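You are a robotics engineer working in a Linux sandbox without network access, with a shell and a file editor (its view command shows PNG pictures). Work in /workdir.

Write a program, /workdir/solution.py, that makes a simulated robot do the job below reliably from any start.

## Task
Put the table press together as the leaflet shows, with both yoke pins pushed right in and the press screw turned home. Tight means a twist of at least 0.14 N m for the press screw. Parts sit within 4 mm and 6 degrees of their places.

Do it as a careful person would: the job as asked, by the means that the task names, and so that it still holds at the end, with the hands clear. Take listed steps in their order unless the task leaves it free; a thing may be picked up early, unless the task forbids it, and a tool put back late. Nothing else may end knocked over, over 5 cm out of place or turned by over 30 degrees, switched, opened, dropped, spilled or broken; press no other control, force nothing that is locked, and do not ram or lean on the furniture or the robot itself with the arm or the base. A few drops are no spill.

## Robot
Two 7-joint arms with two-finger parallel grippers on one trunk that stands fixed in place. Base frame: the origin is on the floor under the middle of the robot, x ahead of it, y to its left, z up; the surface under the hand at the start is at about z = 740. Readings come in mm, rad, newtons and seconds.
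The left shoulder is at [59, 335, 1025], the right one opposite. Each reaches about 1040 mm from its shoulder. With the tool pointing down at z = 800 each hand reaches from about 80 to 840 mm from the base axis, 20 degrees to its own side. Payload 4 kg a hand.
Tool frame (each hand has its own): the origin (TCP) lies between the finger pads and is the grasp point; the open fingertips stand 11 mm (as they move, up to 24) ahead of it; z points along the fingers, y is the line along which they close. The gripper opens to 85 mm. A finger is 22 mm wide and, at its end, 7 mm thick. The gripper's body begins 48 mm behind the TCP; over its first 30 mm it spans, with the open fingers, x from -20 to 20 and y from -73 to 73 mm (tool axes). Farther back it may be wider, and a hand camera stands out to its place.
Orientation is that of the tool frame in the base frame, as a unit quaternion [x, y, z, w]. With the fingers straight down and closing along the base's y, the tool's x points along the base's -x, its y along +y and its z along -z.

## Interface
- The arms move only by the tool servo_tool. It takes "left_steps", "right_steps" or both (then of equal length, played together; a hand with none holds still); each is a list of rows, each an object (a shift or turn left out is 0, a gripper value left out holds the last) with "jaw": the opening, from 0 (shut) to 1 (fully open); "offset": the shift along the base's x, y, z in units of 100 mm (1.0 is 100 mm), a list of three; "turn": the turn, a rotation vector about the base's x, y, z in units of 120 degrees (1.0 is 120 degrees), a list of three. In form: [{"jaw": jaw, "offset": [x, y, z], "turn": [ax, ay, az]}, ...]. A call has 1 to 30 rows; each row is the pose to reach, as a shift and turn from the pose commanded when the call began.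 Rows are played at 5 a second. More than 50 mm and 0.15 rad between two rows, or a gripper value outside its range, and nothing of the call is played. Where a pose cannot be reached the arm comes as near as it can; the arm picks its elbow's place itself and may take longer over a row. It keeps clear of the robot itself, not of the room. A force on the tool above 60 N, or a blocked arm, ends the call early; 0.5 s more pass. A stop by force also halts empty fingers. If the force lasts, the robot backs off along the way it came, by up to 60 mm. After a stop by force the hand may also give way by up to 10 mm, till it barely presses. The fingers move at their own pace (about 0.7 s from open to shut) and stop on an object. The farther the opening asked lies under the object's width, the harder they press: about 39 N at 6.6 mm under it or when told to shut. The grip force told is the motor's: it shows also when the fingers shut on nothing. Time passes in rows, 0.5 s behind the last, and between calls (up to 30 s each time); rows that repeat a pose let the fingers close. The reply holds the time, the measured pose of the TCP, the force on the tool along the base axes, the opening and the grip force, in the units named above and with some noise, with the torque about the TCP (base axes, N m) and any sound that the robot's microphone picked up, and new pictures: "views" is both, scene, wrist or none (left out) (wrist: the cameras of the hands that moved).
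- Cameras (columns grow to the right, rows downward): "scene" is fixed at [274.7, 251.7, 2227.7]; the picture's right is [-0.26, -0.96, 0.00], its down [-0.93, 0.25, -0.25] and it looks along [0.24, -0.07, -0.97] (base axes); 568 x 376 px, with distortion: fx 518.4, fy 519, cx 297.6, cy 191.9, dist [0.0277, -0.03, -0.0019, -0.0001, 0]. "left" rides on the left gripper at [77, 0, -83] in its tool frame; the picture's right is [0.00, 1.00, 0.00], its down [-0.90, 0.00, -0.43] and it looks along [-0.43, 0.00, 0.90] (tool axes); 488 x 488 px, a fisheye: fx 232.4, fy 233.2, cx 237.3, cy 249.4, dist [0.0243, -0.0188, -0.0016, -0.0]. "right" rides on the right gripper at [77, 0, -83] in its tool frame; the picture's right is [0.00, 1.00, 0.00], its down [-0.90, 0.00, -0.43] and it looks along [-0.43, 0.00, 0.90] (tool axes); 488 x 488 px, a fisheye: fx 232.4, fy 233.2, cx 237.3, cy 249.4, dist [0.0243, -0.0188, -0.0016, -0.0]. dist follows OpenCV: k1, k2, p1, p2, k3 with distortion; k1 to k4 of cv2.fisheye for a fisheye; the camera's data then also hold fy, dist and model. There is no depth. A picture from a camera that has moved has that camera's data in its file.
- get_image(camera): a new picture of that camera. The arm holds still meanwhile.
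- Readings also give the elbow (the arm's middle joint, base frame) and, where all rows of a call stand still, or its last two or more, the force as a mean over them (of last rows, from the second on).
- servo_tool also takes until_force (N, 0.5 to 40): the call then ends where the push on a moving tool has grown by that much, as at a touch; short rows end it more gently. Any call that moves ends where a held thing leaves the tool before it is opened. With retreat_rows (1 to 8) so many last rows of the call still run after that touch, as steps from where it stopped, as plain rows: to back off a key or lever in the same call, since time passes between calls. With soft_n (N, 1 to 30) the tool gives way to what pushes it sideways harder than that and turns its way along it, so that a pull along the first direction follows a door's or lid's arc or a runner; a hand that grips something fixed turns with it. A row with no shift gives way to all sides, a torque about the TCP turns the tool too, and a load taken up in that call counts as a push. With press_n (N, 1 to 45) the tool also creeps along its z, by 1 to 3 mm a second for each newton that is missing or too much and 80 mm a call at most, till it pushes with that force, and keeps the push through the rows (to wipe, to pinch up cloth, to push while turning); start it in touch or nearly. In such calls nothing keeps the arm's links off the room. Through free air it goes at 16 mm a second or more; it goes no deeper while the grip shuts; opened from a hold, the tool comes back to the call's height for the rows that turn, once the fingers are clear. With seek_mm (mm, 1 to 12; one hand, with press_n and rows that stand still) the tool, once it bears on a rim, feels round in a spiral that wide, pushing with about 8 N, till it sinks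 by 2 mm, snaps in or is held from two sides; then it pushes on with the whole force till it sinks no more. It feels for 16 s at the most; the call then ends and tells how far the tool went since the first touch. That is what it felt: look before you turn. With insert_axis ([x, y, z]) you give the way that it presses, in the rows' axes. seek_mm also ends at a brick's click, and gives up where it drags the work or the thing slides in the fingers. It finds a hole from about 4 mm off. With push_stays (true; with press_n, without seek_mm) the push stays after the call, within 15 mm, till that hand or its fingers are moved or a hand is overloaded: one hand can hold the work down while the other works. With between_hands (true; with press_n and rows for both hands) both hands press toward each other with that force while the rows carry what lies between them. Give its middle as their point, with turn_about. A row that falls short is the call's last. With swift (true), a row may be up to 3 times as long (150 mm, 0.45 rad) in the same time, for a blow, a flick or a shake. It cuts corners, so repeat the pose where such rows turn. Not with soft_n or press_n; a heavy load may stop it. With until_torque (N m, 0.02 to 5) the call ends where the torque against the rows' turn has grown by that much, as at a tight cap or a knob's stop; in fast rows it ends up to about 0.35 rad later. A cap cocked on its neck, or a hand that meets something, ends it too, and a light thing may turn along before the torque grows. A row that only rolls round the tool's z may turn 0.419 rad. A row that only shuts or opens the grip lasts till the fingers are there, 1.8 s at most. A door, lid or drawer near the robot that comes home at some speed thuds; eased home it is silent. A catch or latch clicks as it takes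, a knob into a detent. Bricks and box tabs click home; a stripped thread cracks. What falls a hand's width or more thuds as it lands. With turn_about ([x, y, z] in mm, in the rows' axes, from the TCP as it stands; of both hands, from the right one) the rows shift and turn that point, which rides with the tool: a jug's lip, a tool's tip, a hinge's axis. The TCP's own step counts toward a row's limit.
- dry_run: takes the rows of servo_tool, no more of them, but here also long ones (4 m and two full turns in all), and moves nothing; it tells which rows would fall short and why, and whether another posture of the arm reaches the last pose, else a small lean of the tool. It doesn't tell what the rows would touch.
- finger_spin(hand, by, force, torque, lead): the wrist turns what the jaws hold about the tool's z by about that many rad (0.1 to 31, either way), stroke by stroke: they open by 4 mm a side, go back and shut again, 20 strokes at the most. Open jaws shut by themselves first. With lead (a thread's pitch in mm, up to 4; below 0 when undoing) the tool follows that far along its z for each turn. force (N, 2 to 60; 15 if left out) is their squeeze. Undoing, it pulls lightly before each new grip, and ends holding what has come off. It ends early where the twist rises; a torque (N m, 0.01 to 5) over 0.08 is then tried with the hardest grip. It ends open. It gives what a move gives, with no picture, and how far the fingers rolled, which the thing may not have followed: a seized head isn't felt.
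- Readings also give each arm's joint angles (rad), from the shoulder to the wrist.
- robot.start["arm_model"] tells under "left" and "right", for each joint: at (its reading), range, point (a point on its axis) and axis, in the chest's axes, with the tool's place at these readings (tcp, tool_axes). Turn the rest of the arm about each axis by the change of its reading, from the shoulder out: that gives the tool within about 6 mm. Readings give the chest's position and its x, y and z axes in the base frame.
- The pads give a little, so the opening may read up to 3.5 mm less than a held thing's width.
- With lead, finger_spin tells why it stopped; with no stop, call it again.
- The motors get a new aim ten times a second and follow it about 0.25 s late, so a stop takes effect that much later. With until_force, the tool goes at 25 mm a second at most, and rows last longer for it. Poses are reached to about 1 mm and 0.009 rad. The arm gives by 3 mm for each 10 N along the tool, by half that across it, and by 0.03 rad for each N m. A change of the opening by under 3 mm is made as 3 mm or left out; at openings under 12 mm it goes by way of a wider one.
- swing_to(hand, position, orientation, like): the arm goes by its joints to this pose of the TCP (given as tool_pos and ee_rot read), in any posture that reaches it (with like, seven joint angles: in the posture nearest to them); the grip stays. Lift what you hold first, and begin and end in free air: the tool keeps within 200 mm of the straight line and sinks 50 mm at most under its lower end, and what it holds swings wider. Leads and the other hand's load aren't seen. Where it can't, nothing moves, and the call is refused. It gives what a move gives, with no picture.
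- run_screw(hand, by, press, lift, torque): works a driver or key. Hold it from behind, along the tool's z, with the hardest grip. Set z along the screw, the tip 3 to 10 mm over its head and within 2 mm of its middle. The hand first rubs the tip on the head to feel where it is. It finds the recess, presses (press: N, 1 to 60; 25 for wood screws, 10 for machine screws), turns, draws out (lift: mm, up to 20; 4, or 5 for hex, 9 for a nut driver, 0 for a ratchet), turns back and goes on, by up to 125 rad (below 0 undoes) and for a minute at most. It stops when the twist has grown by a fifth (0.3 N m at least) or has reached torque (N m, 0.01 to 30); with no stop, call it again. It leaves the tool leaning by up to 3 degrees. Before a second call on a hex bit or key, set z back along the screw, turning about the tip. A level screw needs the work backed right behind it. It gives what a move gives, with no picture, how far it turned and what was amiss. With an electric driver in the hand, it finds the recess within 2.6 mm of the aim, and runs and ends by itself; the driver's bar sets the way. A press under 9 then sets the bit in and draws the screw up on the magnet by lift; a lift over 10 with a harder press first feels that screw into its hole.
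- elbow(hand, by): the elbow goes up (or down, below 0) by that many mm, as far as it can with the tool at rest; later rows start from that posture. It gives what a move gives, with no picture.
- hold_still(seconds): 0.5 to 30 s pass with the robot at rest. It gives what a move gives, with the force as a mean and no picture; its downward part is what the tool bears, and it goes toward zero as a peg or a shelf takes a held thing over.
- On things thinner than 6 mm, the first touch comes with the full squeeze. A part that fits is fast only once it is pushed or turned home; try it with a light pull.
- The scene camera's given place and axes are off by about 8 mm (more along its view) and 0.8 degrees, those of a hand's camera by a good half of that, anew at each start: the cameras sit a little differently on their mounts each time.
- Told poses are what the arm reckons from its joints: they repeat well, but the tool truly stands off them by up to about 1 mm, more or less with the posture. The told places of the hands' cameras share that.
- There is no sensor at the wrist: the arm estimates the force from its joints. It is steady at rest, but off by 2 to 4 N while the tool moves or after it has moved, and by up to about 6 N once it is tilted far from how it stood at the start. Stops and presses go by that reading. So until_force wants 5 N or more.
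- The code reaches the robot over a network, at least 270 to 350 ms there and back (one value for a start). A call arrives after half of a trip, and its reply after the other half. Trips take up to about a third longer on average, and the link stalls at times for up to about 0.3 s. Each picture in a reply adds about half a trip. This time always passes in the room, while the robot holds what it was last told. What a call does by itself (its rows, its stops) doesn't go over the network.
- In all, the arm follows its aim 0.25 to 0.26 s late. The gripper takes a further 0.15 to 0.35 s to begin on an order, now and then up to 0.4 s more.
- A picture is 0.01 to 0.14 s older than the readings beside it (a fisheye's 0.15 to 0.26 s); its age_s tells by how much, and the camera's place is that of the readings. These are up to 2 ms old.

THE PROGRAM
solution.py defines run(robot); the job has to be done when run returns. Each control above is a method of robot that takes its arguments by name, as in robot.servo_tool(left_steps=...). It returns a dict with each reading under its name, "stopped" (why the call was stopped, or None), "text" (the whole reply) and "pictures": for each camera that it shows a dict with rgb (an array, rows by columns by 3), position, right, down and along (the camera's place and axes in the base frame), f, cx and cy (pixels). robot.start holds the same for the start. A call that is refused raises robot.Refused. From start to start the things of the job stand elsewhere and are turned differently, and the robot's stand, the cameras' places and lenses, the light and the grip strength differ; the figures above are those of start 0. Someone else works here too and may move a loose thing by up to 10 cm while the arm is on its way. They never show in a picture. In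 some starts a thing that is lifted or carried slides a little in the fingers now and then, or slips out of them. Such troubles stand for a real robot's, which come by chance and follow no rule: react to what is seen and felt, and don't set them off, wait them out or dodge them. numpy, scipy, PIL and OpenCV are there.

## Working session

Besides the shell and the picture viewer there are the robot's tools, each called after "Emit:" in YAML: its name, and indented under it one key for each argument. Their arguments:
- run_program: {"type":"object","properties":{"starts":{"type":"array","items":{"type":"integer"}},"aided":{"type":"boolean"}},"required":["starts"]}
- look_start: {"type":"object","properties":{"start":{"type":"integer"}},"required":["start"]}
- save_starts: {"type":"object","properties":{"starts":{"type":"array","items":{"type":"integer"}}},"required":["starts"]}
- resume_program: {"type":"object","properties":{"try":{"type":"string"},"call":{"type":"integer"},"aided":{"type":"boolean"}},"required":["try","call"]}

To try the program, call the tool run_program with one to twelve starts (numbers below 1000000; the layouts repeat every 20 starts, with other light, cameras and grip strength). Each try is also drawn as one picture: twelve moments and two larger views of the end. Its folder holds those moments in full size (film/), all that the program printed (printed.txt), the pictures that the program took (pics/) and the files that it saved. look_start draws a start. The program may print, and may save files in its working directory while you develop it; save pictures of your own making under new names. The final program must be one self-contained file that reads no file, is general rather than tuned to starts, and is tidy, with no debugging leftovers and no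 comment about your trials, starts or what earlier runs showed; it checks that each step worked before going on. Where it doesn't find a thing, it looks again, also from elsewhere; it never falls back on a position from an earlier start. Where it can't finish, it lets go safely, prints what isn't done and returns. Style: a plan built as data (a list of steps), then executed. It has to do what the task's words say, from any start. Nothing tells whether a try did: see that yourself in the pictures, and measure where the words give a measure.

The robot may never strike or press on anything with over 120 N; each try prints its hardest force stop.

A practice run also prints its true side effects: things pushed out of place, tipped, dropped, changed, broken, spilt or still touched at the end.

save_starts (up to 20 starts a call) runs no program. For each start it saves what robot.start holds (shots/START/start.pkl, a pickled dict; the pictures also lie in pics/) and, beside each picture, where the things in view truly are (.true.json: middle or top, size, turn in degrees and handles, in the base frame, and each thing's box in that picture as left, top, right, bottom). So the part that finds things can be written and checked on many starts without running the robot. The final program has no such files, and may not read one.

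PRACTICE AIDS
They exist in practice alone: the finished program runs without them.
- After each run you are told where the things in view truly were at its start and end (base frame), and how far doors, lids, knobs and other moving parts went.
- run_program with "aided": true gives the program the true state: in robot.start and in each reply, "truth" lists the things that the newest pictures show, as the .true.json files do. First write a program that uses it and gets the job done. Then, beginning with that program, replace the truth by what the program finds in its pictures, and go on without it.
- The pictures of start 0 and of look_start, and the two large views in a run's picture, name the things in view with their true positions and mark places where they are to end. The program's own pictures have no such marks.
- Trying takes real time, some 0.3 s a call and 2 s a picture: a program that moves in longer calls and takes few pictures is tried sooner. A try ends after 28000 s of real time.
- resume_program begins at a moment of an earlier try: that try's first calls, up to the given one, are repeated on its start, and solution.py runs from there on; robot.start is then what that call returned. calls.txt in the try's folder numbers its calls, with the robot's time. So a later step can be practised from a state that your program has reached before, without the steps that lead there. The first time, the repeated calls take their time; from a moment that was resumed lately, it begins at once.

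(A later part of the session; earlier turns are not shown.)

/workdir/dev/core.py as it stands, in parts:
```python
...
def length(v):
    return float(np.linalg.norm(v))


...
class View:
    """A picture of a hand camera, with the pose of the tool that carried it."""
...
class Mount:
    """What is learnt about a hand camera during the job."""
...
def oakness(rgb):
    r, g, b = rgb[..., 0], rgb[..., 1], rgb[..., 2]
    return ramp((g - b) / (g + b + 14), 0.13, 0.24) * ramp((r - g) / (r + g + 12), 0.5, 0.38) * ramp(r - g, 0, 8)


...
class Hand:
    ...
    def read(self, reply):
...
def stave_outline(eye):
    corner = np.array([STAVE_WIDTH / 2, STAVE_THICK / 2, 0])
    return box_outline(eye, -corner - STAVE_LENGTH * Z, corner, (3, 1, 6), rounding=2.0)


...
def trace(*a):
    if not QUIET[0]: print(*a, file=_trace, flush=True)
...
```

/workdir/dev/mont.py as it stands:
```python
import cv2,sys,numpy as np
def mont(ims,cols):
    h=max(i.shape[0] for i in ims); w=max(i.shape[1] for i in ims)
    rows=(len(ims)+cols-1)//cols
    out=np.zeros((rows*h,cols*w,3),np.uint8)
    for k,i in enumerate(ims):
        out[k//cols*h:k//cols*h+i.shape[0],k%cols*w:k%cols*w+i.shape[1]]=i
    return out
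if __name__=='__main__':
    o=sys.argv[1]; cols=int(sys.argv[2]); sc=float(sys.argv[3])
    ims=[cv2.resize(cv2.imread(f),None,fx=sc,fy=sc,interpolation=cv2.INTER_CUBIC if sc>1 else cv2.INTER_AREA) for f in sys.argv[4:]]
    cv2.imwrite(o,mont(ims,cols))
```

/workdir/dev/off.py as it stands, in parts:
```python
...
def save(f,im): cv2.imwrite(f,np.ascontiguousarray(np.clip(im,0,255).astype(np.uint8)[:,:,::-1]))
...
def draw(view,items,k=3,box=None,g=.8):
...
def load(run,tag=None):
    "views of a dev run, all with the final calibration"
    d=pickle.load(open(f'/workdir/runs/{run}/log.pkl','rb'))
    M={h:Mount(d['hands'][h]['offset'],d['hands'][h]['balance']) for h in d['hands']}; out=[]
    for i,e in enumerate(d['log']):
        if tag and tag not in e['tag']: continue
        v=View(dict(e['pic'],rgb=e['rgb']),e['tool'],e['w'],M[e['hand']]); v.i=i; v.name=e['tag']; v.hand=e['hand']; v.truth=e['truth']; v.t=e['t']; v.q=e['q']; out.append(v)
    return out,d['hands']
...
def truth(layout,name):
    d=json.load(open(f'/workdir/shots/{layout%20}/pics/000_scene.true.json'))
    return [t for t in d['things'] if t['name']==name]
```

```bash
cd /workdir; cat dev/off.py; cat src/30_vision.py
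```

```text
import sys; sys.path.insert(0,'/workdir/dev')
from core import *
import core, pickle, time
from mont import mont
np.set_printoptions(suppress=True,precision=2,linewidth=200)
def save(f,im): cv2.imwrite(f,np.ascontiguousarray(np.clip(im,0,255).astype(np.uint8)[:,:,::-1]))
def oldlog(f,M=None):
    M=M or {'left':Mount(),'right':Mount()}; out=[]
    for e in pickle.load(open(f,'rb')):
        v=View(e['pic'],pose(e['p'],e['R']),e['w'],M[e['hand']]); v.name=e['name']; v.hand=e['hand']; out.append(v)
    return out,M
def draw(view,items,k=3,box=None,g=.8):
    "items: list of (pose, model or outline)"
    im=cv2.resize(255*(view.rgb/255)**g,None,fx=k,fy=k,interpolation=cv2.INTER_CUBIC).clip(0,255).astype(np.uint8); allp=[]
    for i,(p,m) in enumerate(items):
        o=m(apply(inverse(p),view.eye)) if callable(m) else m
        P=apply(p,o[:,:3]); uv=view.project(P); ok=view.shows(P); allp.append(uv)
        for q,s in zip(uv,ok): cv2.circle(im,tuple(int(round(16*((a+.5)*k-.5))) for a in q),20,[(0,255,0),(0,255,255),(255,255,0)][i%3] if s else (255,0,255),-1,cv2.LINE_AA,4)
    if box:
        c=np.vstack(allp); c=((c.min(0)+c.max(0))/2*k).astype(int); h=box*k//2; im=np.pad(im,((h,h),(h,h),(0,0))); c=np.clip(c,0,488*k-1); im=im[c[1]:c[1]+2*h,c[0]:c[0]+2*h]
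    return im
def load(run,tag=None):
    "views of a dev run, all with the final calibration"
    d=pickle.load(open(f'/workdir/runs/{run}/log.pkl','rb'))
    M={h:Mount(d['hands'][h]['offset'],d['hands'][h]['balance']) for h in d['hands']}; out=[]
    for i,e in enumerate(d['log']):
        if tag and tag not in e['tag']: continue
        v=View(dict(e['pic'],rgb=e['rgb']),e['tool'],e['w'],M[e['hand']]); v.i=i; v.name=e['tag']; v.hand=e['hand']; v.truth=e['truth']; v.t=e['t']; v.q=e['q']; out.append(v)
    return out,d['hands']
def sheet(vs,f,cols=5,k=.7):
    save(f,mont([cv2.resize(v.rgb,None,fx=k,fy=k,interpolation=cv2.INTER_AREA if k<1 else cv2.INTER_CUBIC).clip(0,255).astype(np.uint8) for v in vs],cols))
import glob, json
SURVEYS={int(d.split('start')[1])%20:d.split('/')[-1] for d in sorted(glob.glob('/workdir/runs/00[789]_*')) if 'start33' not in d}
def truth(layout,name):
    d=json.load(open(f'/workdir/shots/{layout%20}/pics/000_scene.true.json'))
    return [t for t in d['things'] if t['name']==name]


# ---------------------------------------------------------------- pictures

def finger_boxes(opening):
    """The gripper as boxes (low corner, high corner) in the tool frame."""
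    half, tip = opening / 2, fingertip(opening)
    side = [((-11, half, tip - 38), (11, half + 7.5, tip)),
            ((-9, half, tip - 38), (9, half + 14, tip - 14)),
            ((-19, half + 1, -85), (19, half + 34, tip - 37)),
            ((-19, max(7, half - 12), -85), (19, 63 + opening / 8, tip - 50))]
    mirrored = [((lo[0], -hi[1], lo[2]), (hi[0], -lo[1], hi[2])) for lo, hi in side]
    return np.array(side + mirrored + [((-20, -44, -150), (20, 44, -46))], float)


def rays_hit_boxes(eye, points, boxes):
    """For each point, whether a box stands between it and the eye."""
    way = (points - eye)[:, None, :]
    way = np.where(np.abs(way) < 1e-9, 1e-9, way)
    a, b = (boxes[:, 0] - eye) / way, (boxes[:, 1] - eye) / way
    enter, leave = np.minimum(a, b).max(-1), np.maximum(a, b).min(-1)
    return ((enter < leave) & (enter < 1) & (leave > 0)).any(-1)


def unhidden(eye, outline, solids):
    """The points of an outline that none of these solids hides from the eye."""
    for solid in solids:
        outline = outline[solid.entry(eye, outline[:, :3]) >= 1]
    return outline


class View:
    """A picture of a hand camera, with the pose of the tool that carried it."""

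    def __init__(self, picture, tool, opening, mount):
        self.rgb = np.asarray(picture["rgb"], np.float32)
        self.smooth = cv2.GaussianBlur(self.rgb, (0, 0), 0.8)
        self.tool, self.opening, self.mount = tool, opening, mount
        self.told = inverse(tool) @ frame(picture["position"], picture["right"], picture["along"])
        self.focal = np.array([picture["f"], picture.get("fy", picture["f"])])
        self.centre = np.array([picture["cx"], picture["cy"]])
        self.bend = np.asarray(picture["dist"], float)
        self.middle = (np.array(self.rgb.shape[1::-1]) - 1) / 2

    def camera(self, offset=None):
        """The camera's pose, with its mount's offset (mm and degrees) put right."""
        return self.tool @ nudged(self.told, self.mount.offset if offset is None else offset)

    @property
    def eye(self):
        return self.camera()[:3, 3]

    def pixels(self, local):
        """Where points given in the camera's own axes appear."""
        radius = np.hypot(local[..., 0], local[..., 1]) + 1e-9
        angle = np.arctan2(radius, local[..., 2])
        bent = angle * np.polyval([*self.bend[3::-1], 1.0], angle * angle)
        return local[..., :2] * (bent / radius)[..., None] * self.focal + self.centre

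    def project(self, points):
        return self.pixels(apply(inverse(self.camera()), points))

    def shows(self, points, margin=1.5):
        """Which points lie in the picture and not behind the gripper."""
        points = np.asarray(points, float)
        row, to_tool = points.reshape(-1, 3), inverse(self.tool)
        boxes = finger_boxes(self.opening) + margin * np.array([[-1], [1]])
        hidden = rays_hit_boxes(apply(to_tool, self.eye), apply(to_tool, row), boxes)
        uv = self.project(row)
        inside = (np.abs(uv - self.middle) < self.middle - 4).all(-1)
        inside &= np.linalg.norm((uv - self.centre) / self.focal, axis=-1) < 1.07
        return (inside & ~hidden).reshape(points.shape[:-1])

    def sight(self, solids, lookalikes):
        """For each pixel, how far the camera sees up to these solids; zero on the gripper and on lookalikes."""
        height, width = self.rgb.shape[:2]
        bent = (np.mgrid[0:width:2, 0:height:2].T.reshape(-1, 2) + 0.5 - self.centre) / self.focal
        angles = np.linspace(0, 1.6, 200)
        angle = np.interp(np.linalg.norm(bent, axis=1), angles * np.polyval([*self.bend[3::-1], 1.0], angles ** 2), angles)
        far = apply(self.camera(), 1000 * np.column_stack([unit(bent) * np.sin(angle)[:, None], np.cos(angle)]))
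        share, eye = self.shows(far, margin=3).astype(float), self.eye
        for solid in solids:
            share = np.minimum(share, solid.entry(eye, far))
        for solid in lookalikes:
            share[solid.entry(eye, far) < 1] = 0
        return 1000 * share.reshape(height // 2, width // 2).repeat(2, 0).repeat(2, 1).astype(np.float32)

    def colours(self, uv):
        """The white-balanced colours at these pixels."""
        row = uv.reshape(-1, 2)
        planes = [map_coordinates(self.rgb[..., c], row.T[::-1], order=3, mode="nearest", prefilter=False)
                  for c in range(3)]
        return np.stack(planes, -1).reshape(*uv.shape[:-1], 3) * self.mount.balance

    def chart(self, grid):
        """The picture laid onto a grid of points, and where it really shows them."""
        uv = self.project(grid).astype(np.float32)
        coarse = self.shows(grid[::3, ::3], margin=3).astype(np.float32)
        seen = cv2.resize(coarse, grid.shape[1::-1]) > 0.99
        return cv2.remap(self.smooth, uv[..., 0], uv[..., 1], cv2.INTER_LINEAR) * self.mount.balance, seen


@dataclass
class Mount:
    """What is learnt about a hand camera during the job."""
    offset: np.ndarray = field(default_factory=lambda: np.zeros(6))
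    balance: np.ndarray = field(default_factory=lambda: np.ones(3, np.float32))


def level_grid(xs, ys, z, step):
    """Points on a level plane; columns follow x and rows follow y."""
    x, y = np.meshgrid(np.arange(xs[0], xs[1], step), np.arange(ys[0], ys[1], step))
    return np.stack([x, y, np.full(x.shape, float(z))], -1)


def grid_around(centre, radius, z, step):
    return level_grid((centre[0] - radius, centre[0] + radius), (centre[1] - radius, centre[1] + radius), z, step)


def evidence(views, tint, grid, rises=(0.0,)):
    """How much of a tint all pictures show on a grid and at these heights above it."""
    total, count = 0.0, 0.0
    for view, rise in itertools.product(views, rises):
        rgb, seen = view.chart(grid + rise * Z)
        total, count = total + tint(rgb) * seen, count + seen
    return total / (count + 0.3 * len(rises))


def stencil_axes(radius, step, yaw):
    """Along and across coordinates of a square stencil that is turned by yaw."""
    n = int(radius / step)
    y, x = np.mgrid[-n:n + 1, -n:n + 1] * step
    c, s = np.cos(np.radians(yaw)), np.sin(np.radians(yaw))
    return x * c + y * s, y * c - x * s


def contrast_stencil(inside, outside):
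    """Mean of the inside less mean of the outside."""
    return inside / inside.sum() - outside / outside.sum()


def filtered(image, stencil):
    return cv2.filter2D(image.astype(np.float32), -1, stencil.astype(np.float32), borderType=cv2.BORDER_CONSTANT)


def peaks(layers, grid, count=1, apart=30.0):
    """Score, point and key of the best places in score maps, which come as pairs of key and map."""
    best, which, keys = np.full(grid.shape[:2], -np.inf), np.zeros(grid.shape[:2], int), []
    for key, scores in layers:
        which[scores > best] = len(keys)
        best = np.maximum(best, scores)
        keys.append(key)
    found = []
    for _ in range(count):
        at = np.unravel_index(best.argmax(), best.shape)
        found.append((float(best[at]), grid[at], keys[which[at]]))
        best[np.linalg.norm(grid - grid[at], axis=-1) < apart] = -np.inf
    return found


def best_match(image, grid, stencils):
    """Score, point and key of the stencil that suits the image best."""
    return peaks(((key, filtered(image, stencil)) for key, stencil in stencils), grid)[0]


def ramp(value, low, high):
    return np.clip((value - low) / (high - low), 0, 1)


def redness(rgb):
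    r, g, b = rgb[..., 0], rgb[..., 1], rgb[..., 2]
    return ramp((r - g) / (r + g + 12), 0.14, 0.22) * ramp((g - b) / (r - g + 1).clip(1), 0.45, 0.25)


def lightness(rgb):
    return np.log((rgb.mean(-1) + 10) / 160)


def greyness(rgb):
    return ramp(np.ptp(rgb, axis=-1) / (rgb.max(-1) + 30), 0.2, 0.1)


def blackness(rgb):
    return ramp(rgb.mean(-1), 125, 65) * ramp((rgb[..., 0] - rgb[..., 2]) / (rgb[..., 0] + 20), 0.18, 0.08)


def woodiness(rgb):
    return ramp((rgb[..., 0] - rgb[..., 2]) / (rgb.max(-1) + 30), 0.04, 0.15)


def grain(rgb):
    """A chart's edges as complex numbers: their strength, and twice the direction across them."""
    light = lightness(rgb).astype(np.float32)
    slope = (cv2.Sobel(light, -1, 1, 0) + 1j * cv2.Sobel(light, -1, 0, 1)) / 8
    return ramp(np.abs(slope), 0.012, 0.07) * np.exp(2j * np.angle(slope))


def bright_red(rgb):
    return rgb[..., 0] / 100


def edginess(rgb):
    return cv2.GaussianBlur(np.abs(grain(rgb)), (0, 0), 0.8)


def glint(rgb):
    """Grey with much light and dark close together, as on chrome."""
    light = lightness(rgb).astype(np.float32)
    near = np.ones((7, 7), np.uint8)
    return ramp(cv2.dilate(light, near) - cv2.erode(light, near), 0.15, 0.7) * greyness(rgb)


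def oakness(rgb):
    r, g, b = rgb[..., 0], rgb[..., 1], rgb[..., 2]
    return ramp((g - b) / (g + b + 14), 0.13, 0.24) * ramp((r - g) / (r + g + 12), 0.5, 0.38) * ramp(r - g, 0, 8)


def greenness(rgb):
    r, g, b = rgb[..., 0], rgb[..., 1], rgb[..., 2]
    return ramp((g - r) / (g + r + 24), 0.02, 0.07) * ramp((g - b) / (g + b + 24), -0.02, 0.01)


# ---------------------------------------------------------------- fitting outlines to pictures
# An outline is an array with a row for each edge point: the point, the edge's direction,
# and the direction in which the part's own colour lies.

def straight_edge(a, b, inward, spacing=4.0, trim=2.0):
    a, b = np.asarray(a, float), np.asarray(b, float)
    span = length(b - a)
    count = max(1, int((span - 2 * trim) / spacing) + 1)
    along = np.linspace(trim, span - trim, count) if count > 1 else np.array([span / 2])
    direction = (b - a) / span
    return np.hstack([a + along[:, None] * direction, np.tile([*direction, *inward], (count, 1))])


def round_edge(radius, z, angles, inward=-1.0):
    c, s = np.cos(np.radians(angles)), np.sin(np.radians(angles))
    zero = np.zeros_like(c)
    return np.column_stack([radius * c, radius * s, zero + z, -s, c, zero, inward * c, inward * s, zero])


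def rectangle_edges(half_x, half_y, z, inward=-1.0, spacing=4.0):
    return np.vstack([straight_edge((s * half_x, -half_y, z), (s * half_x, half_y, z), inward * s * X, spacing)
                      for s in (1, -1)] +
                     [straight_edge((-half_x, s * half_y, z), (half_x, s * half_y, z), inward * s * Y, spacing)
                      for s in (1, -1)])


def moved(p, outline):
    return np.hstack([apply(p, outline[:, :3]), outline[:, 3:6] @ p[:3, :3].T, outline[:, 6:] @ p[:3, :3].T])


def box_outline(eye, low, high, spacing=(4.0, 4.0, 4.0), rounding=0.0):
    """The edges of a box that stand against the background."""
    corners, edges = np.array([low, high], float), []
    facing = [[eye[k] < low[k], eye[k] > high[k]] for k in range(3)]
    for along in range(3):
        j, k = (along + 1) % 3, (along + 2) % 3
        for side_j, side_k in itertools.product((0, 1), repeat=2):
            if facing[j][side_j] != facing[k][side_k]:
                a, inward, direction = np.zeros(3), np.zeros(3), np.eye(3)[along]
                a[j], a[k] = corners[side_j, j], corners[side_k, k]
                inward[j], inward[k] = 1 - 2 * side_j, 1 - 2 * side_k
                normal = unit(np.cross(direction, eye - a))
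                normal *= np.sign(normal @ inward)
                a += rounding * (inward - normal)
                edges.append(straight_edge(a + low[along] * direction, a + high[along] * direction, normal,
                                           spacing[along], 2.0 + rounding / 2))
    return np.vstack(edges)


def cylinder_outline(eye, radius, low, high, ends=(True, True), spacing=3.0):
    """The edges of a cylinder about the z axis that stand against the background."""
    toward = heading(eye)
    half = np.degrees(np.arccos(min(1.0, radius / max(length(eye[:2]), 1e-6))))
    edges = [np.zeros((0, 9))]
    if half > 5:
        for side in (toward - half, toward + half):
            out = turn(Z, side)[:3, 0]
            edges.append(straight_edge(radius * out + low * Z, radius * out + high * Z, -out, spacing))
    angles = np.arange(0, 360, min(30.0, np.degrees(spacing / radius)))
    near = np.abs(wrap(angles - toward)) < half
    for wanted, z, sign in ((ends[0], low, -1), (ends[1], high, 1)):
        if wanted:
            rim = round_edge(radius, z, angles[~near if (eye[2] - z) * sign > 0 else near])
            rim[:, 8] = -sign
            edges.append(rim)
    return np.vstack(edges)


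@dataclass
class Marks:
    """Where a picture shows the points of an outline."""
    points: np.ndarray
    uv: np.ndarray
    normals: np.ndarray
    crispness: np.ndarray
    expected: int

    def misses(self, view, to_camera):
        return ((view.pixels(apply(to_camera, self.points)) - self.uv) * self.normals).sum(-1)


def find_edges(view, part, outline, reach, tint, camera=None):
    """Looks up to reach pixels to both sides of each outline point for the real edge."""
    outline = outline[view.shows(apply(part, outline[:, :3]))]
    to_camera = inverse(view.camera() if camera is None else camera) @ part
    uv, ahead, inside = (view.pixels(apply(to_camera, outline[:, :3] + 0.1 * step))
                         for step in (0.0, outline[:, 3:6], outline[:, 6:]))
    along = unit(ahead - uv)
    normals = along[:, ::-1] * [-1, 1]
    normals = normals * np.where(((inside - uv) * normals).sum(-1) < 0, -1, 1)[:, None]
    steps = np.arange(-reach - 2, reach + 2.01, 0.25)
    line = uv[:, None] + steps[:, None] * normals[:, None]
    profile = sum(view.colours(line + k * along[:, None]) for k in (-1, 0, 1)) / 3
    light = (profile.clip(0) / 255) ** 1.6
    slope = np.linalg.norm(light[:, 11:-5] - light[:, 5:-11], axis=-1)
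    steps = steps[8:-8]
    score = slope * np.exp(-0.5 * (steps / (1.2 * reach)) ** 2)
    contrast = np.linalg.norm(profile[:, 11:-5] - profile[:, 5:-11], axis=-1)
    usable = contrast > 5
    if tint is not None:
        own = tint(profile)
        change = own[:, 16:] - own[:, :-16]
        score, usable = score * np.clip(change, 0, 0.7), usable & (change > 0.08)
    usable[:, 1:-1] &= (slope[:, 1:-1] >= slope[:, :-2]) & (slope[:, 1:-1] >= slope[:, 2:])
    usable[:, [0, -1]] = False
    found = usable.any(-1)
    rows = np.flatnonzero(found)
    peak = np.where(usable, score, -1).argmax(-1)[found]
    a, b, c = (slope[rows, peak + k] for k in (-1, 0, 1))
    offset = steps[peak] + 0.25 * (a - c) / (2 * (a - 2 * b + c) - 1e-12)
    return Marks(outline[found, :3], uv[found] + offset[:, None] * normals[found], normals[found],
                 ramp(contrast[rows, peak], 6, 22), len(outline))


def robust_solve(misses, spread, start, scale):
    """Gauss-Newton on pixel misses that heeds outliers little, with a prior of this spread about zero."""
    value, spread = np.array(start, float), np.asarray(spread, float)
    free = np.flatnonzero(spread > 0)
    for _ in range(5):
        now = misses(value)
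        slopes = np.column_stack([(misses(value + 0.01 * np.eye(len(value))[k]) - now) / 0.01 for k in free])
        weighted = slopes.T / (1 + (now / scale) ** 2)
        prior = 1 / spread[free] ** 2
        value[free] -= np.linalg.solve(weighted @ slopes + np.diag(prior), weighted @ now + prior * value[free])
    return value


@dataclass
class Fit:
    pose: np.ndarray
    share: float        # of the outline's points in view, those that were found in their place
    count: int          # how many these are
    crisp: float        # the same share, with faint edges counting less

    @property
    def weight(self):
        return self.count * self.crisp ** 2


def fit_outline(views, model, guess, spread, tint=None, reaches=(4, 2.5, 1.5), carried=False):
    """Fits a part's pose to pictures. model(eye) gives its outline as seen from a point in its own frame.

    spread tells how far the guess may be off along and about the part's axes.
    A carried part's pose is given and returned in the frame of the tool that took the pictures.
    """
    step = np.zeros(6)
    holders = [view.tool if carried else np.eye(4) for view in views]
    cameras = [inverse(view.camera()) @ holder for view, holder in zip(views, holders)]
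    for reach in reaches:
        parts = [holder @ nudged(guess, step) for holder in holders]
        marks = [find_edges(view, part, model(apply(inverse(part), view.eye)), reach, tint)
                 for view, part in zip(views, parts)]

        def misses(trial):
            part = nudged(guess, trial)
            return np.concatenate([m.misses(v, c @ part) for m, v, c in zip(marks, views, cameras)])

        step = robust_solve(misses, spread, step, reach / 3.5)
    hits, expected = np.abs(misses(step)) < 0.8, max(1, sum(m.expected for m in marks))
    crispness = np.concatenate([m.crispness for m in marks])
    return Fit(nudged(guess, step), hits.sum() / expected, int(hits.sum()), hits @ crispness / expected)
```

```bash
cd /workdir; cat > /tmp/a.py <<'EOF'
import sys; sys.path.insert(0,'/workdir/dev')
from off import *
d=pickle.load(open('/workdir/runs/025_start106/log.pkl','rb'))
print({h:(d['hands'][h]['offset'],d['hands'][h]['balance']) for h in d['hands']})
M={h:Mount(d['hands'][h]['offset'],d['hands'][h]['balance']) for h in d['hands']}
def V(i):
    e=d['log'][i]; v=View(dict(e['pic'],rgb=e['rgb']),e['tool'],e['w'],M[e['hand']]); v.truth=e['truth']; v.name=e['tag']; v.hand=e['hand']; return v
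print([(i,e['tag'],e['hand'][0]) for i,e in enumerate(d['log'][:48])])
ims=[]
for i in (8,39,40,45):
    v=V(i); ims.append(v.rgb.astype(np.uint8)); 
for i in (8,39,40,45):
    v=V(i); o=oakness(v.smooth*v.mount.balance); ims.append((255*np.dstack([o]*3)).astype(np.uint8))
save('/workdir/v/a.png',mont(ims,4))
EOF
python3 /tmp/a.py; cat src/50_base.py
```

```text
{'left': (array([ 1.84, -2.86,  0.54, -0.09,  0.6 , -0.5 ]), array([0.99, 0.99, 1.02], dtype=float32)), 'right': (array([-3.12,  1.91,  1.01,  0.23,  0.83, -0.71]), array([0.98, 1.  , 1.02], dtype=float32))}
[(0, 'start', 'l'), (1, 'start', 'l'), (2, 'start', 'l'), (3, 'start', 'l'), (4, 'start', 'l'), (5, 'start', 'r'), (6, 'start', 'r'), (7, 'start', 'r'), (8, 'start', 'r'), (9, 'start', 'r'), (10, 'start', 'r'), (11, 'start', 'r'), (12, 'start', 'r'), (13, 'start', 'l'), (14, 'start', 'l'), (15, 'start', 'l'), (16, 'start', 'l'), (17, 'pre stave', 'l'), (18, 'held stave', 'l'), (19, 'pre stave', 'l'), (20, 'held stave', 'l'), (21, 'pre stave', 'l'), (22, 'held stave', 'l'), (23, 'pre stave', 'l'), (24, 'held stave', 'l'), (25, 'pre stave', 'l'), (26, 'held stave', 'l'), (27, 'pre stave', 'l'), (28, 'held stave', 'l'), (29, 'pre stave', 'l'), (30, 'held stave', 'l'), (31, 'pre stave', 'l'), (32, 'held stave', 'l'), (33, 'pre stave', 'l'), (34, 'held stave', 'l'), (35, 'pre stave', 'l'), (36, 'held stave', 'l'), (37, 'pre stave', 'l'), (38, 'held stave', 'l'), (39, 'pre stave', 'r'), (40, 'held stave', 'r'), (41, 'held stave', 'r'), (42, 'held stave', 'r'), (43, 'tour stave', 'l'), (44, 'tour stave', 'l'), (45, 'tour stave', 'l'), (46, 'tour stave', 'l'), (47, 'examine stave', 'l')]


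# ---------------------------------------------------------------- the press base

FLOOR_TOP = TABLE + 66.6        # the slotted floor of the press
SOCKET_TOP = TABLE + 61.6
SOCKET_Y = 116.0
SOCKET_HALF = (12.6, 16.6)
SLOT_RADIUS = 64.0
WORK_AREA = ((220.0, 960.0), (-560.0, 800.0))


def floor_outline():
    """Slots, grooves and socket mouths. The base's frame lies on its floor, x away from the spout."""
    slot = [straight_edge((69.9, -13.4, 0), (69.9, 13.4, 0), X, trim=2.5),
            round_edge(57.8, 0, np.linspace(-10, 10, 5)), round_edge(74.3, 0, np.linspace(-10, 10, 3))]
    for s in (1, -1):
        slot += [straight_edge((58, s * 13.4, 0), (69.9, s * 13.4, 0), s * Y, 3.0, 2.5),
                 straight_edge((12, s * 2.05, 0), (54, s * 2.05, 0), s * Y, 10.0, 5.0)]
    mouth = rectangle_edges(6.6, 10.6, SOCKET_TOP - FLOOR_TOP, inward=1.0, spacing=3.0)
    return np.vstack([moved(turn(Z, 30 * k), np.vstack(slot)) for k in range(12)] +
                     [moved(shift(y=s * SOCKET_Y), mouth) for s in (1, -1)])


FLOOR_OUTLINE = floor_outline()
PAN_RADIUS, PAN_UNDERSIDE, BELOW_FLOOR = 92.0, -38.0, TABLE - FLOOR_TOP
BASE_SOLIDS = [cylinder(HERE, PAN_RADIUS, PAN_UNDERSIDE, -7), cylinder(HERE, 77, PAN_UNDERSIDE, 0),
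               cylinder(HERE, 50, BELOW_FLOOR, 0), box(shift(x=-100), 16, 12, PAN_UNDERSIDE - 6, -9),
               box(HERE, 50, 140, BELOW_FLOOR, BELOW_FLOOR + 9),
               *[box(shift(y=side * SOCKET_Y), *SOCKET_HALF, BELOW_FLOOR, SOCKET_TOP - FLOOR_TOP) for side in (1, -1)]]


def spot_base(views):
    """The rough middle of the round red floor."""
    grid = level_grid(*WORK_AREA, FLOOR_TOP, 3.0)
    along, across = stencil_axes(130, 3.0, 0)
    radius = np.hypot(along, across)
    disc = [(0, contrast_stencil(radius < 78, (radius > 105) & (radius < 130) & (np.abs(across) < 90)))]
    charts = [view.chart(grid) for view in views]
    score, point, _ = max((best_match(redness(rgb) * seen, grid, disc) for rgb, seen in charts), key=lambda m: m[0])
    return point if score > 0.4 else None


def match_floor(view, near):
    """The base's pose in one picture, by the pattern of its slots."""
    grid = grid_around(near, 125, FLOOR_TOP, 1.0)
    rgb, seen = view.chart(grid)
    stencils = []
    for yaw in range(-14, 16, 2):
        along, across = stencil_axes(75, 1.0, yaw)
        radius, angle = np.hypot(along, across), np.radians(wrap(np.degrees(np.arctan2(across, along)), 30))
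        slots = (radius > 58) & (radius * np.cos(angle) < 70) & (radius * np.abs(np.sin(angle)) < 13.4)
        stencils.append((yaw, contrast_stencil((radius > 50) & (radius < 74) & ~slots, slots)))
    _, point, yaw = best_match(np.clip(rgb[..., 0] - rgb[..., 1], 0, None) * seen, grid, stencils)
    return fit_outline([view], lambda eye: FLOOR_OUTLINE, flat(*point, yaw), (9, 9, 9, 2, 2, 3), bright_red,
                       reaches=(5, 3, 2, 1.5))


def calibrate(views, near):
    """Finds the offset of a camera's mount and the base's pose from pictures taken from several sides."""
    fits = [(view, match_floor(view, near)) for view in views]
    fits = [(view, fit) for view, fit in fits if fit.share > 0.6 and fit.count > 150]
    if len(fits) < 3:
        return None
    marks = [(view, find_edges(view, fit.pose, FLOOR_OUTLINE, 1.5, bright_red)) for view, fit in fits]
    guess = flat(*np.mean([fit.pose[:2, 3] for _, fit in fits], 0), FLOOR_TOP, heading(fits[0][1].pose[:3, 0]))

    def base_of(values):
        return nudged(guess, np.array([values[6], values[7], 0, 0, 0, values[8]]))

    def misses(values):
        return np.concatenate([m.misses(view, inverse(view.camera(values[:6])) @ base_of(values))
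                               for view, m in marks] + [0.1 * values[:3], values[3:6]])

    best = least_squares(misses, np.zeros(9), loss="soft_l1", f_scale=0.4)
    if np.median(np.abs(best.fun)) > 0.6:
        return None
    views[0].mount.offset = best.x[:6]
    return base_of(best.x)


def balance_white(views, base):
    """Sets a camera's white balance by the grey table around the base."""
    grid = grid_around(base[:3, 3] + 100 * X, 200, TABLE, 4.0)
    views[0].mount.balance = np.ones(3, np.float32)
    colours = np.vstack([rgb[seen] for rgb, seen in (view.chart(grid) for view in views)])
    colours = colours[(np.ptp(colours, axis=1) < 0.3 * colours.max(1)) & (colours.max(1) < 250) & (colours.min(1) > 40)]
    if len(colours) > 100:
        grey = np.median(colours / colours.mean(1, keepdims=True), 0)
        views[0].mount.balance = (1 / grey).astype(np.float32)
```

View /workdir/v/a.png

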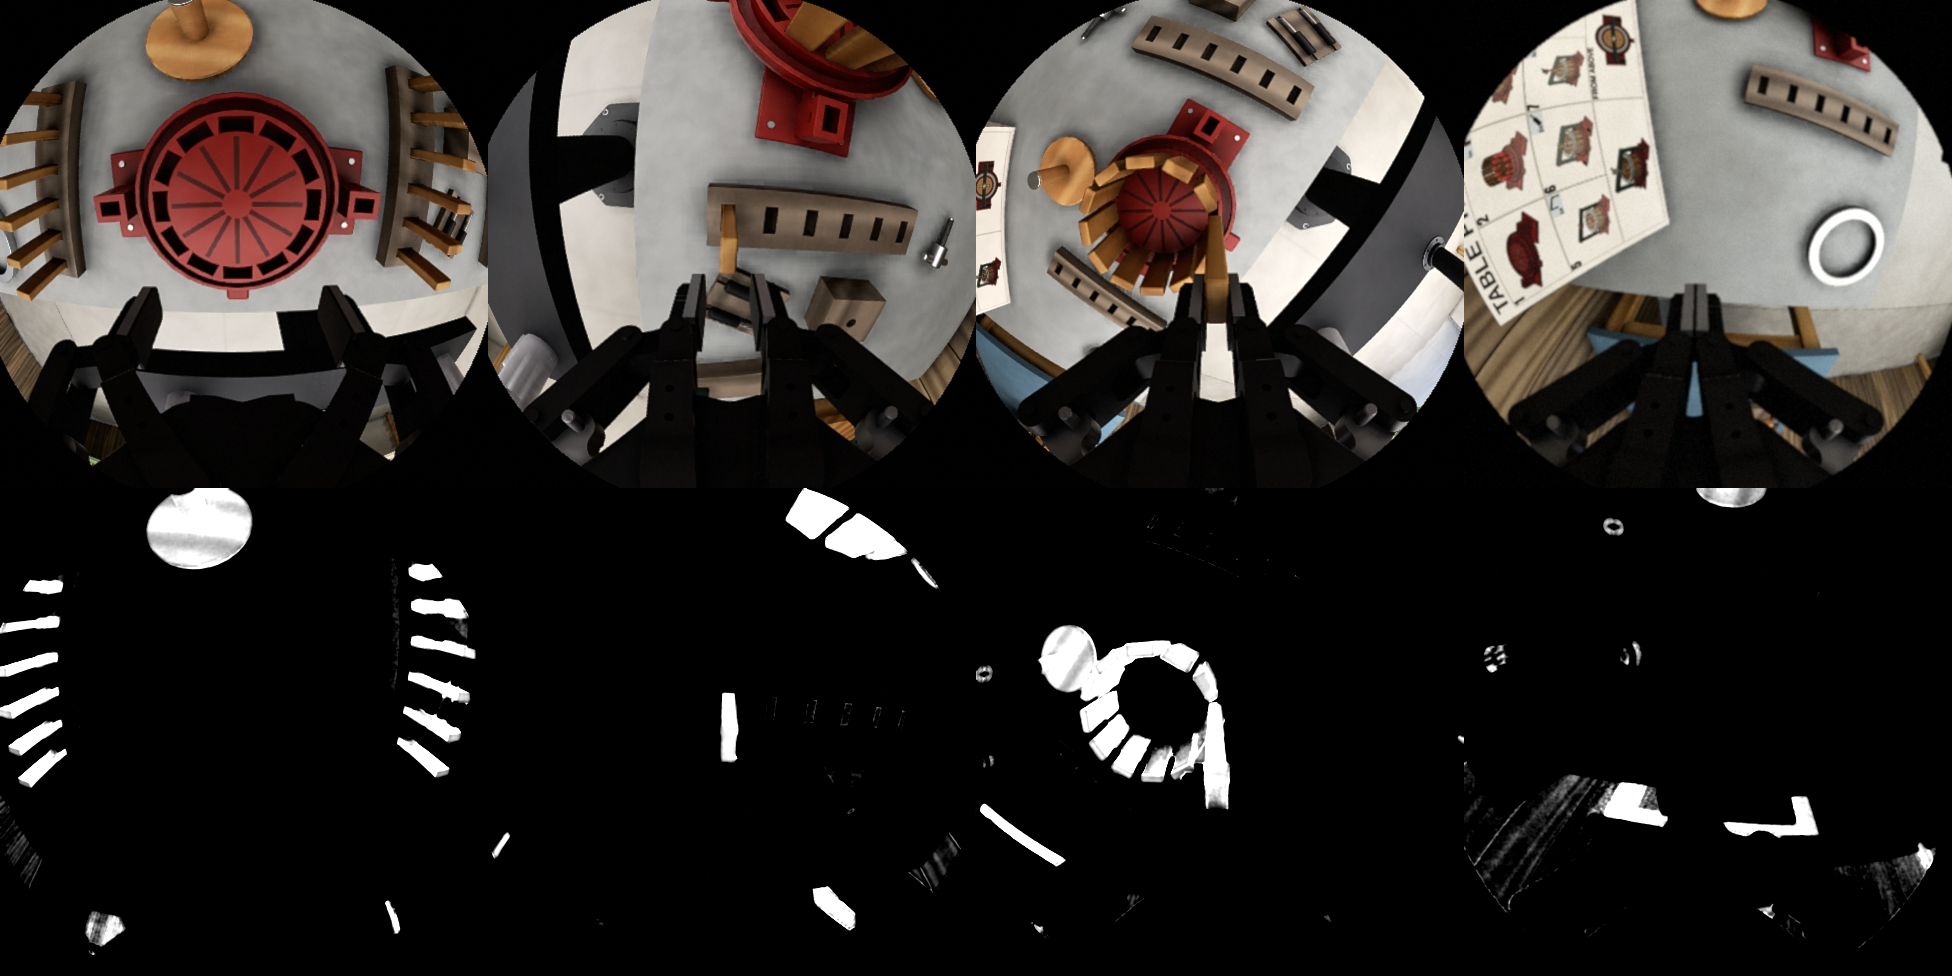

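```bash
cd /workdir; cat > dev/t_rack.py <<'EOF'
"survey and pre-look errors of staves against the truth, from logs"
import sys,re; sys.path.insert(0,'/workdir/dev')
from off import *
for r in sorted(sum((glob.glob(f'/workdir/runs/{n}_*') for n in sys.argv[1:]),[])):
    run=r.split('/')[-1]; L=int(run.split('start')[1])%20
    T=np.array([t['middle'][:2] for t in truth(L,'oak stave')])
    d=pickle.load(open(r+'/log.pkl','rb')); g=[];f=[]
    for e in d['log']:
        if e['tag']=='pre stave' and 'pre' in e['truth']:
            a,b=e['truth']['pre']
            if abs(a[2,3]-846)>1: continue
            k=np.linalg.norm(T-a[:2,3],axis=1).argmin()
            if length(T[k]-a[:2,3])>20: continue
            g.append((a[:2,3]-T[k])@a[:2,:2]); f.append((b[:2,3]-T[k])@a[:2,:2])
    if g: print(run,len(g),'guess max',np.abs(g).max(0).round(1),'pre max',np.abs(f).max(0).round(1),re.findall(r'rack (\S+)',open(r+'/trace.txt').read().split('STEP stand')[0]))
EOF
export OMP_NUM_THREADS=1; python3 dev/t_rack.py 022 023 025
```

```text
Traceback (most recent call last):
  File "/workdir/dev/t_rack.py", line 6, in <module>
    T=np.array([t['middle'][:2] for t in truth(L,'oak stave')])
                ~^^^^^^^^^^
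KeyError: 'middle'
```

```bash
cd /workdir; python3 -c "
import json; d=json.load(open('shots/6/pics/000_scene.true.json')); print(len(d['things']), d['things'][0])"; ls shots/6/pics
```

```text
16 {'name': 'oak stave', 'centre': [413.0, 464.0, 796.0], 'size': [26.0, 11.0, 100.0], 'yaw': -100.0, 'tilt': 0, 'foot_top_z': [746.0, 846.0], 'box': [237, 163, 248, 178]}
000_left.json
000_left.png
000_left.true.json
000_right.json
000_right.png
000_right.true.json
000_scene.json
000_scene.png
000_scene.true.json
```

```bash
cd /workdir; sed -i "s/t\['middle'\]/t['centre']/" dev/t_rack.py; export OMP_NUM_THREADS=1; python3 dev/t_rack.py 022 023 025
```

```text
022_start64 12 guess max [1.3 2.3] pre max [1.5 1.9] ['0.77', '0.79', '0.5', '0.78', '0.78', '0.75']
022_start65 12 guess max [1.9 1.2] pre max [1.1 1.5] ['0.71', '0.74', '0.75', '0.79', '0.81', '0.77']
022_start66 12 guess max [3.3 0.7] pre max [1.  1.3] ['0.77', '0.75', '0.71', '0.39', '0.42', '0.37']
022_start67 12 guess max [2.4 2. ] pre max [3.1 2.2] ['0.77', '0.75', '0.65', '0.57', '0.19']
022_start68 12 guess max [1.6 1.4] pre max [1.  0.9] ['0.79', '0.85', '0.75', '0.65', '0.68', '0.78']
022_start69 12 guess max [2.1 1.4] pre max [1.  2.4] ['0.6', '0.64', '0.6', '0.78', '0.85', '0.73']
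022_start70 12 guess max [1.5 0.4] pre max [1.9 1. ] ['0.77', '0.75', '0.75', '0.73', '0.13', '0.76']
022_start71 17 guess max [2.9 3. ] pre max [1.4 3.4] ['0.82', '0.86', '0.45', '0.5', '0.55', '0.35']
022_start72 12 guess max [1.3 1.5] pre max [1.2 1.6] ['0.86', '0.92', '0.24', '0.84', '0.85', '0.86']
022_start73 12 guess max [2.  1.5] pre max [1.8 0.9] ['0.76', '0.86', '0.53', '0.52', '0.55']
022_start74 12 guess max [2.2 1.2] pre max [2.  1.1] ['0.71', '0.69', '0.11', '0.81', '0.78', '0.85']
022_start75 12 guess max [2.  0.9] pre max [1.4 1.1] ['0.52', '0.51', '0.86', '0.84', '0.47']
023_start76 12 guess max [1.4 2. ] pre max [1.3 1.5] ['0.79', '0.79']
023_start77 12 guess max [3.6 1.5] pre max [2.5 1.3] ['0.73', '0.41']
023_start78 12 guess max [2.6 2.9] pre max [0.9 4.8] ['0.46', '0.67']
023_start79 12 guess max [3.  1.1] pre max [3.3 0.8] ['0.78', '0.68']
023_start80 12 guess max [4.1 2. ] pre max [1.7 2.9] ['0.8', '0.4']
023_start81 12 guess max [2.8 2. ] pre max [0.9 1.4] ['0.78', '0.39']
023_start82 12 guess max [4.8 2.1] pre max [1.3 1.8] ['0.44', '0.45']
023_start83 12 guess max [2.3 1.4] pre max [0.9 1.4] ['0.71', '0.8', '0.18']
023_start86 12 guess max [1.8 0.7] pre max [1.  0.8] ['0.84', '0.82']
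023_start90 12 guess max [1.1 1. ] pre max [1.1 1.8] ['0.75', '0.8']
023_start91 12 guess max [1.5 0.6] pre max [0.9 1.1] ['0.77', '0.73']
023_start93 12 guess max [1.1 0.6] pre max [4.  1.1] ['0.75', '0.7']
025_start100 12 guess max [1.9 1.8] pre max [0.9 1.5] ['0.77', '0.83']
025_start101 12 guess max [4.4 2.5] pre max [1.8 1.8] ['0.56', '0.37']
025_start102 12 guess max [3.1 1.7] pre max [1.8 1.4] ['0.46', '0.76']
025_start103 12 guess max [2.6 0.9] pre max [1.2 1. ] ['0.86', '0.64', '0.18']
025_start104 12 guess max [1.6 1.8] pre max [4.7 1.3] ['0.74', '0.69']
025_start105 12 guess max [1.8 1.2] pre max [2.  0.8] ['0.76', '0.77']
025_start106 12 guess max [8.5 4.1] pre max [7.7 1.8] ['0.28', '0.59']
025_start107 12 guess max [1.5 1.3] pre max [3.9 1.3] ['0.84', '0.86', '0.19']
025_start108 12 guess max [1.9 0.5] pre max [1.3 1.3] ['0.8', '0.66']
025_start109 12 guess max [1.1 1.1] pre max [1.5 2.5] ['0.79', '0.11', '0.81']
025_start110 12 guess max [1.7 1.6] pre max [1.1 2.4] ['0.8', '0.81']
025_start111 12 guess max [1.5 0.9] pre max [2.  1.1] ['0.82', '0.85']
```

```bash
cd /workdir; grep -n "STEP stand stave 12" -A28 runs/025_start104/trace.txt | head -50 | cut -c1-200; cat > /tmp/a.py <<'EOF'
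import sys,re; sys.path.insert(0,'/workdir/dev')
from off import *
ims=[]
for run in ('025_start104','025_start107','023_start93','023_start79','022_start67','025_start106','023_start78'):
    L=int(run.split('start')[1])%20; T=np.array([t['centre'][:2] for t in truth(L,'oak stave')])
    vs,H=load(run,'pre stave'); worst=[]
    for v in vs:
        a,b=v.truth['pre']; k=np.linalg.norm(T-a[:2,3],axis=1).argmin()
        if abs(a[2,3]-846)<1: worst.append((length(b[:2,3]-T[k]),v,a,b,k))
    e,v,a,b,k=max(worst,key=lambda w:w[0]); t=a.copy(); t[:2,3]=T[k]
    print(run,v.i,(a[:2,3]-T[k])@a[:2,:2],(b[:2,3]-T[k])@a[:2,:2])
    m=lambda eye: (lambda o:o[o[:,2]>-82])(stave_outline(eye))
    ims.append(draw(v,[(b,m),(t,m)],k=4,box=120))
save('/workdir/v/a.png',mont(ims,4))
EOF
python3 /tmp/a.py
```

```text
139:STEP stand stave 12 in a slot 638 call 273
140-JOB stave right cost 28 0 w 11.0 take [379. -11. 844.] yaw -80 lean [ 0. -0.] put [457. 165. 883.] yaw 150 lean [-0.  0.]
141-  pre #40 0.76 35 [-0.6  0.4  0. ] [0.  0.  1.9]
142-  at [0.21 0.53 0.1 ] [ 2.1 -0.3 -1.3]
143-  hover [ 0.9  0.9 -2.4] 24.9 10.8 [ 0.85  0.87 -0.13  0.69  0.11  1.59 -1.46]
144-  held #41 0.56 18 [-4.4  0.2 -1.5] [ 0.1  0.1 -0.1]
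145-  base #41 0.97 117 [ 0.2 -0.1  0. ] [ 0. -0. -0.]
146-  peck [0. 0.] 1.2
147-  peck [-0.7  -1.21] 1.2
148-  peck [ 0.7  -1.21] 1.3
149-  peck [1.4 0. ] 1.3
150-  peck [0.7  1.21] 1.4
151-  peck [-0.7   1.21] 1.3
152-  peck [-1.4  0. ] 1.4
153-  hover [ 1.4 -0.8 -2.2] 24.8 10.8 [ 0.86  0.87 -0.12  0.69  0.09  1.59 -1.46]
154-  held #42 0.52 24 [-2.3  0.1 -0.5] [  0.2 -13.5  -0. ]
155-  base #42 0.98 127 [ 0.2 -0.3  0.1] [ 0.1 -0.  -0.1]
156-  peck [0. 0.] 0.2
157-  peck [-0.7  -1.21] -14.1
158-  peck [ 0.7  -1.21] -14.0
159-  peck [1.4 0. ] -14.2
160-  peck [0.7  1.21] -14.1
161-  peck [-0.7   1.21] -13.7
162-  peck [-1.4  0. ] -13.1
163-  peck [-2.1  -1.21] -7.9 then 0.4/21.6 [-0.3 -0.6 -0.4] [ 3.34  1.69 21.16]
164-   SOUND heard: thud, thud
165-  press -5.2 [ 0.7  0.1 -1.9]
166-TROUBLE stand stave 12 in a slot the stave is felt -5.2 mm off its place
167:STEP stand stave 12 in a slot 774 call 340
168-     stray stave 0.78/139 [430.  84. 749.] 0.78/138 [430.  84. 749.] 0.78/138 [430.  84. 749.]
169-     stray stave 0.77/169 [430.  85. 752.] 0.70/158 [430.  85. 757.] 0.60/138 [431.  85. 750.]
170-  stray found stave [430.  85. 752.] [-0.87  0.48 -0.11]
171-DETOUR stave right cost 157 49 w 26.0 take [403.  98. 769.] yaw -30 lean [ 29. -12.] put [413. 105. 818.] yaw -45 lean [-46.  46.]
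172-  pre #51 0.69 40 [-0.6 -0.3  2.2] [-0.   0.1  0. ]
173-  at [-0.13  0.13  1.37] [ 1.6 -0.2 -2.7]
174-  down [-0.47 -0.29  2.86] [-2.8  1.   1.9]
175-     stray stave 0.99/229 [399. 120. 790.] 0.99/229 [399. 120. 790.] 0.99/229 [399. 120. 790.]
176-  stray found stave [399. 120. 790.] [0. 0. 1.]
177-JOB stave left cost 27 0 w 11.0 take [399. 120. 838.] yaw -136 lean [-0. -0.] put [457. 165. 883.] yaw 150 lean [-0.  0.]
178-  pre #56 1.00 58 [-0.1 -0.1  0. ] [0.  0.  0.3]
179-  at [-0.08 -0.38 -0.3 ] [ 1.1  0.4 -0.3]
180-  hover [1.3 0.6 0.1] 25.0 10.8 [ 0.41  0.33  0.03  1.62 -0.01  1.19  0.15]
181-  held #57 0.60 12 [0.2 0.1 0.1] [ 0.   0.1 -0. ]
182-  base #57 0.99 126 [0.6 0.2 0.2] [-0. -0. -0.]
183-  peck [0. 0.] 7.1 then 22.0/21.6 [0.7 0.7 7.4] [ 0.13  0.1  -0.37]
184-  press -1.0 [-0.8  1.1  7.6]
185-STEP put the hoop over the staves 976 call 399
186-DRAG hoop left [408. 686. 783.] yaw 105 lean [-0.  0.] [45.  0.  0.]
187-  touch None [-0.09 -0.95 -7.38]
188-  found hoop [456. 596. 759.] [0. 0. 1.]
025_start104 19 [-1.32  1.67] [4.72 1.26]
025_start107 51 [-0.79 -0.64] [-3.87 -0.53]
023_start93 21 [-0.25  0.25] [3.99 0.07]
023_start79 47 [-0.8  -0.48] [-3.28 -0.77]
022_start67 37 [-0.8  -2.03] [-3.14 -1.82]Traceback (most recent call last):
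  File "/tmp/a.py", line 8, in <module>
    a,b=v.truth['pre']; k=np.linalg.norm(T-a[:2,3],axis=1).argmin()
        ~~~~~~~^^^^^^^
KeyError: 'pre'
```

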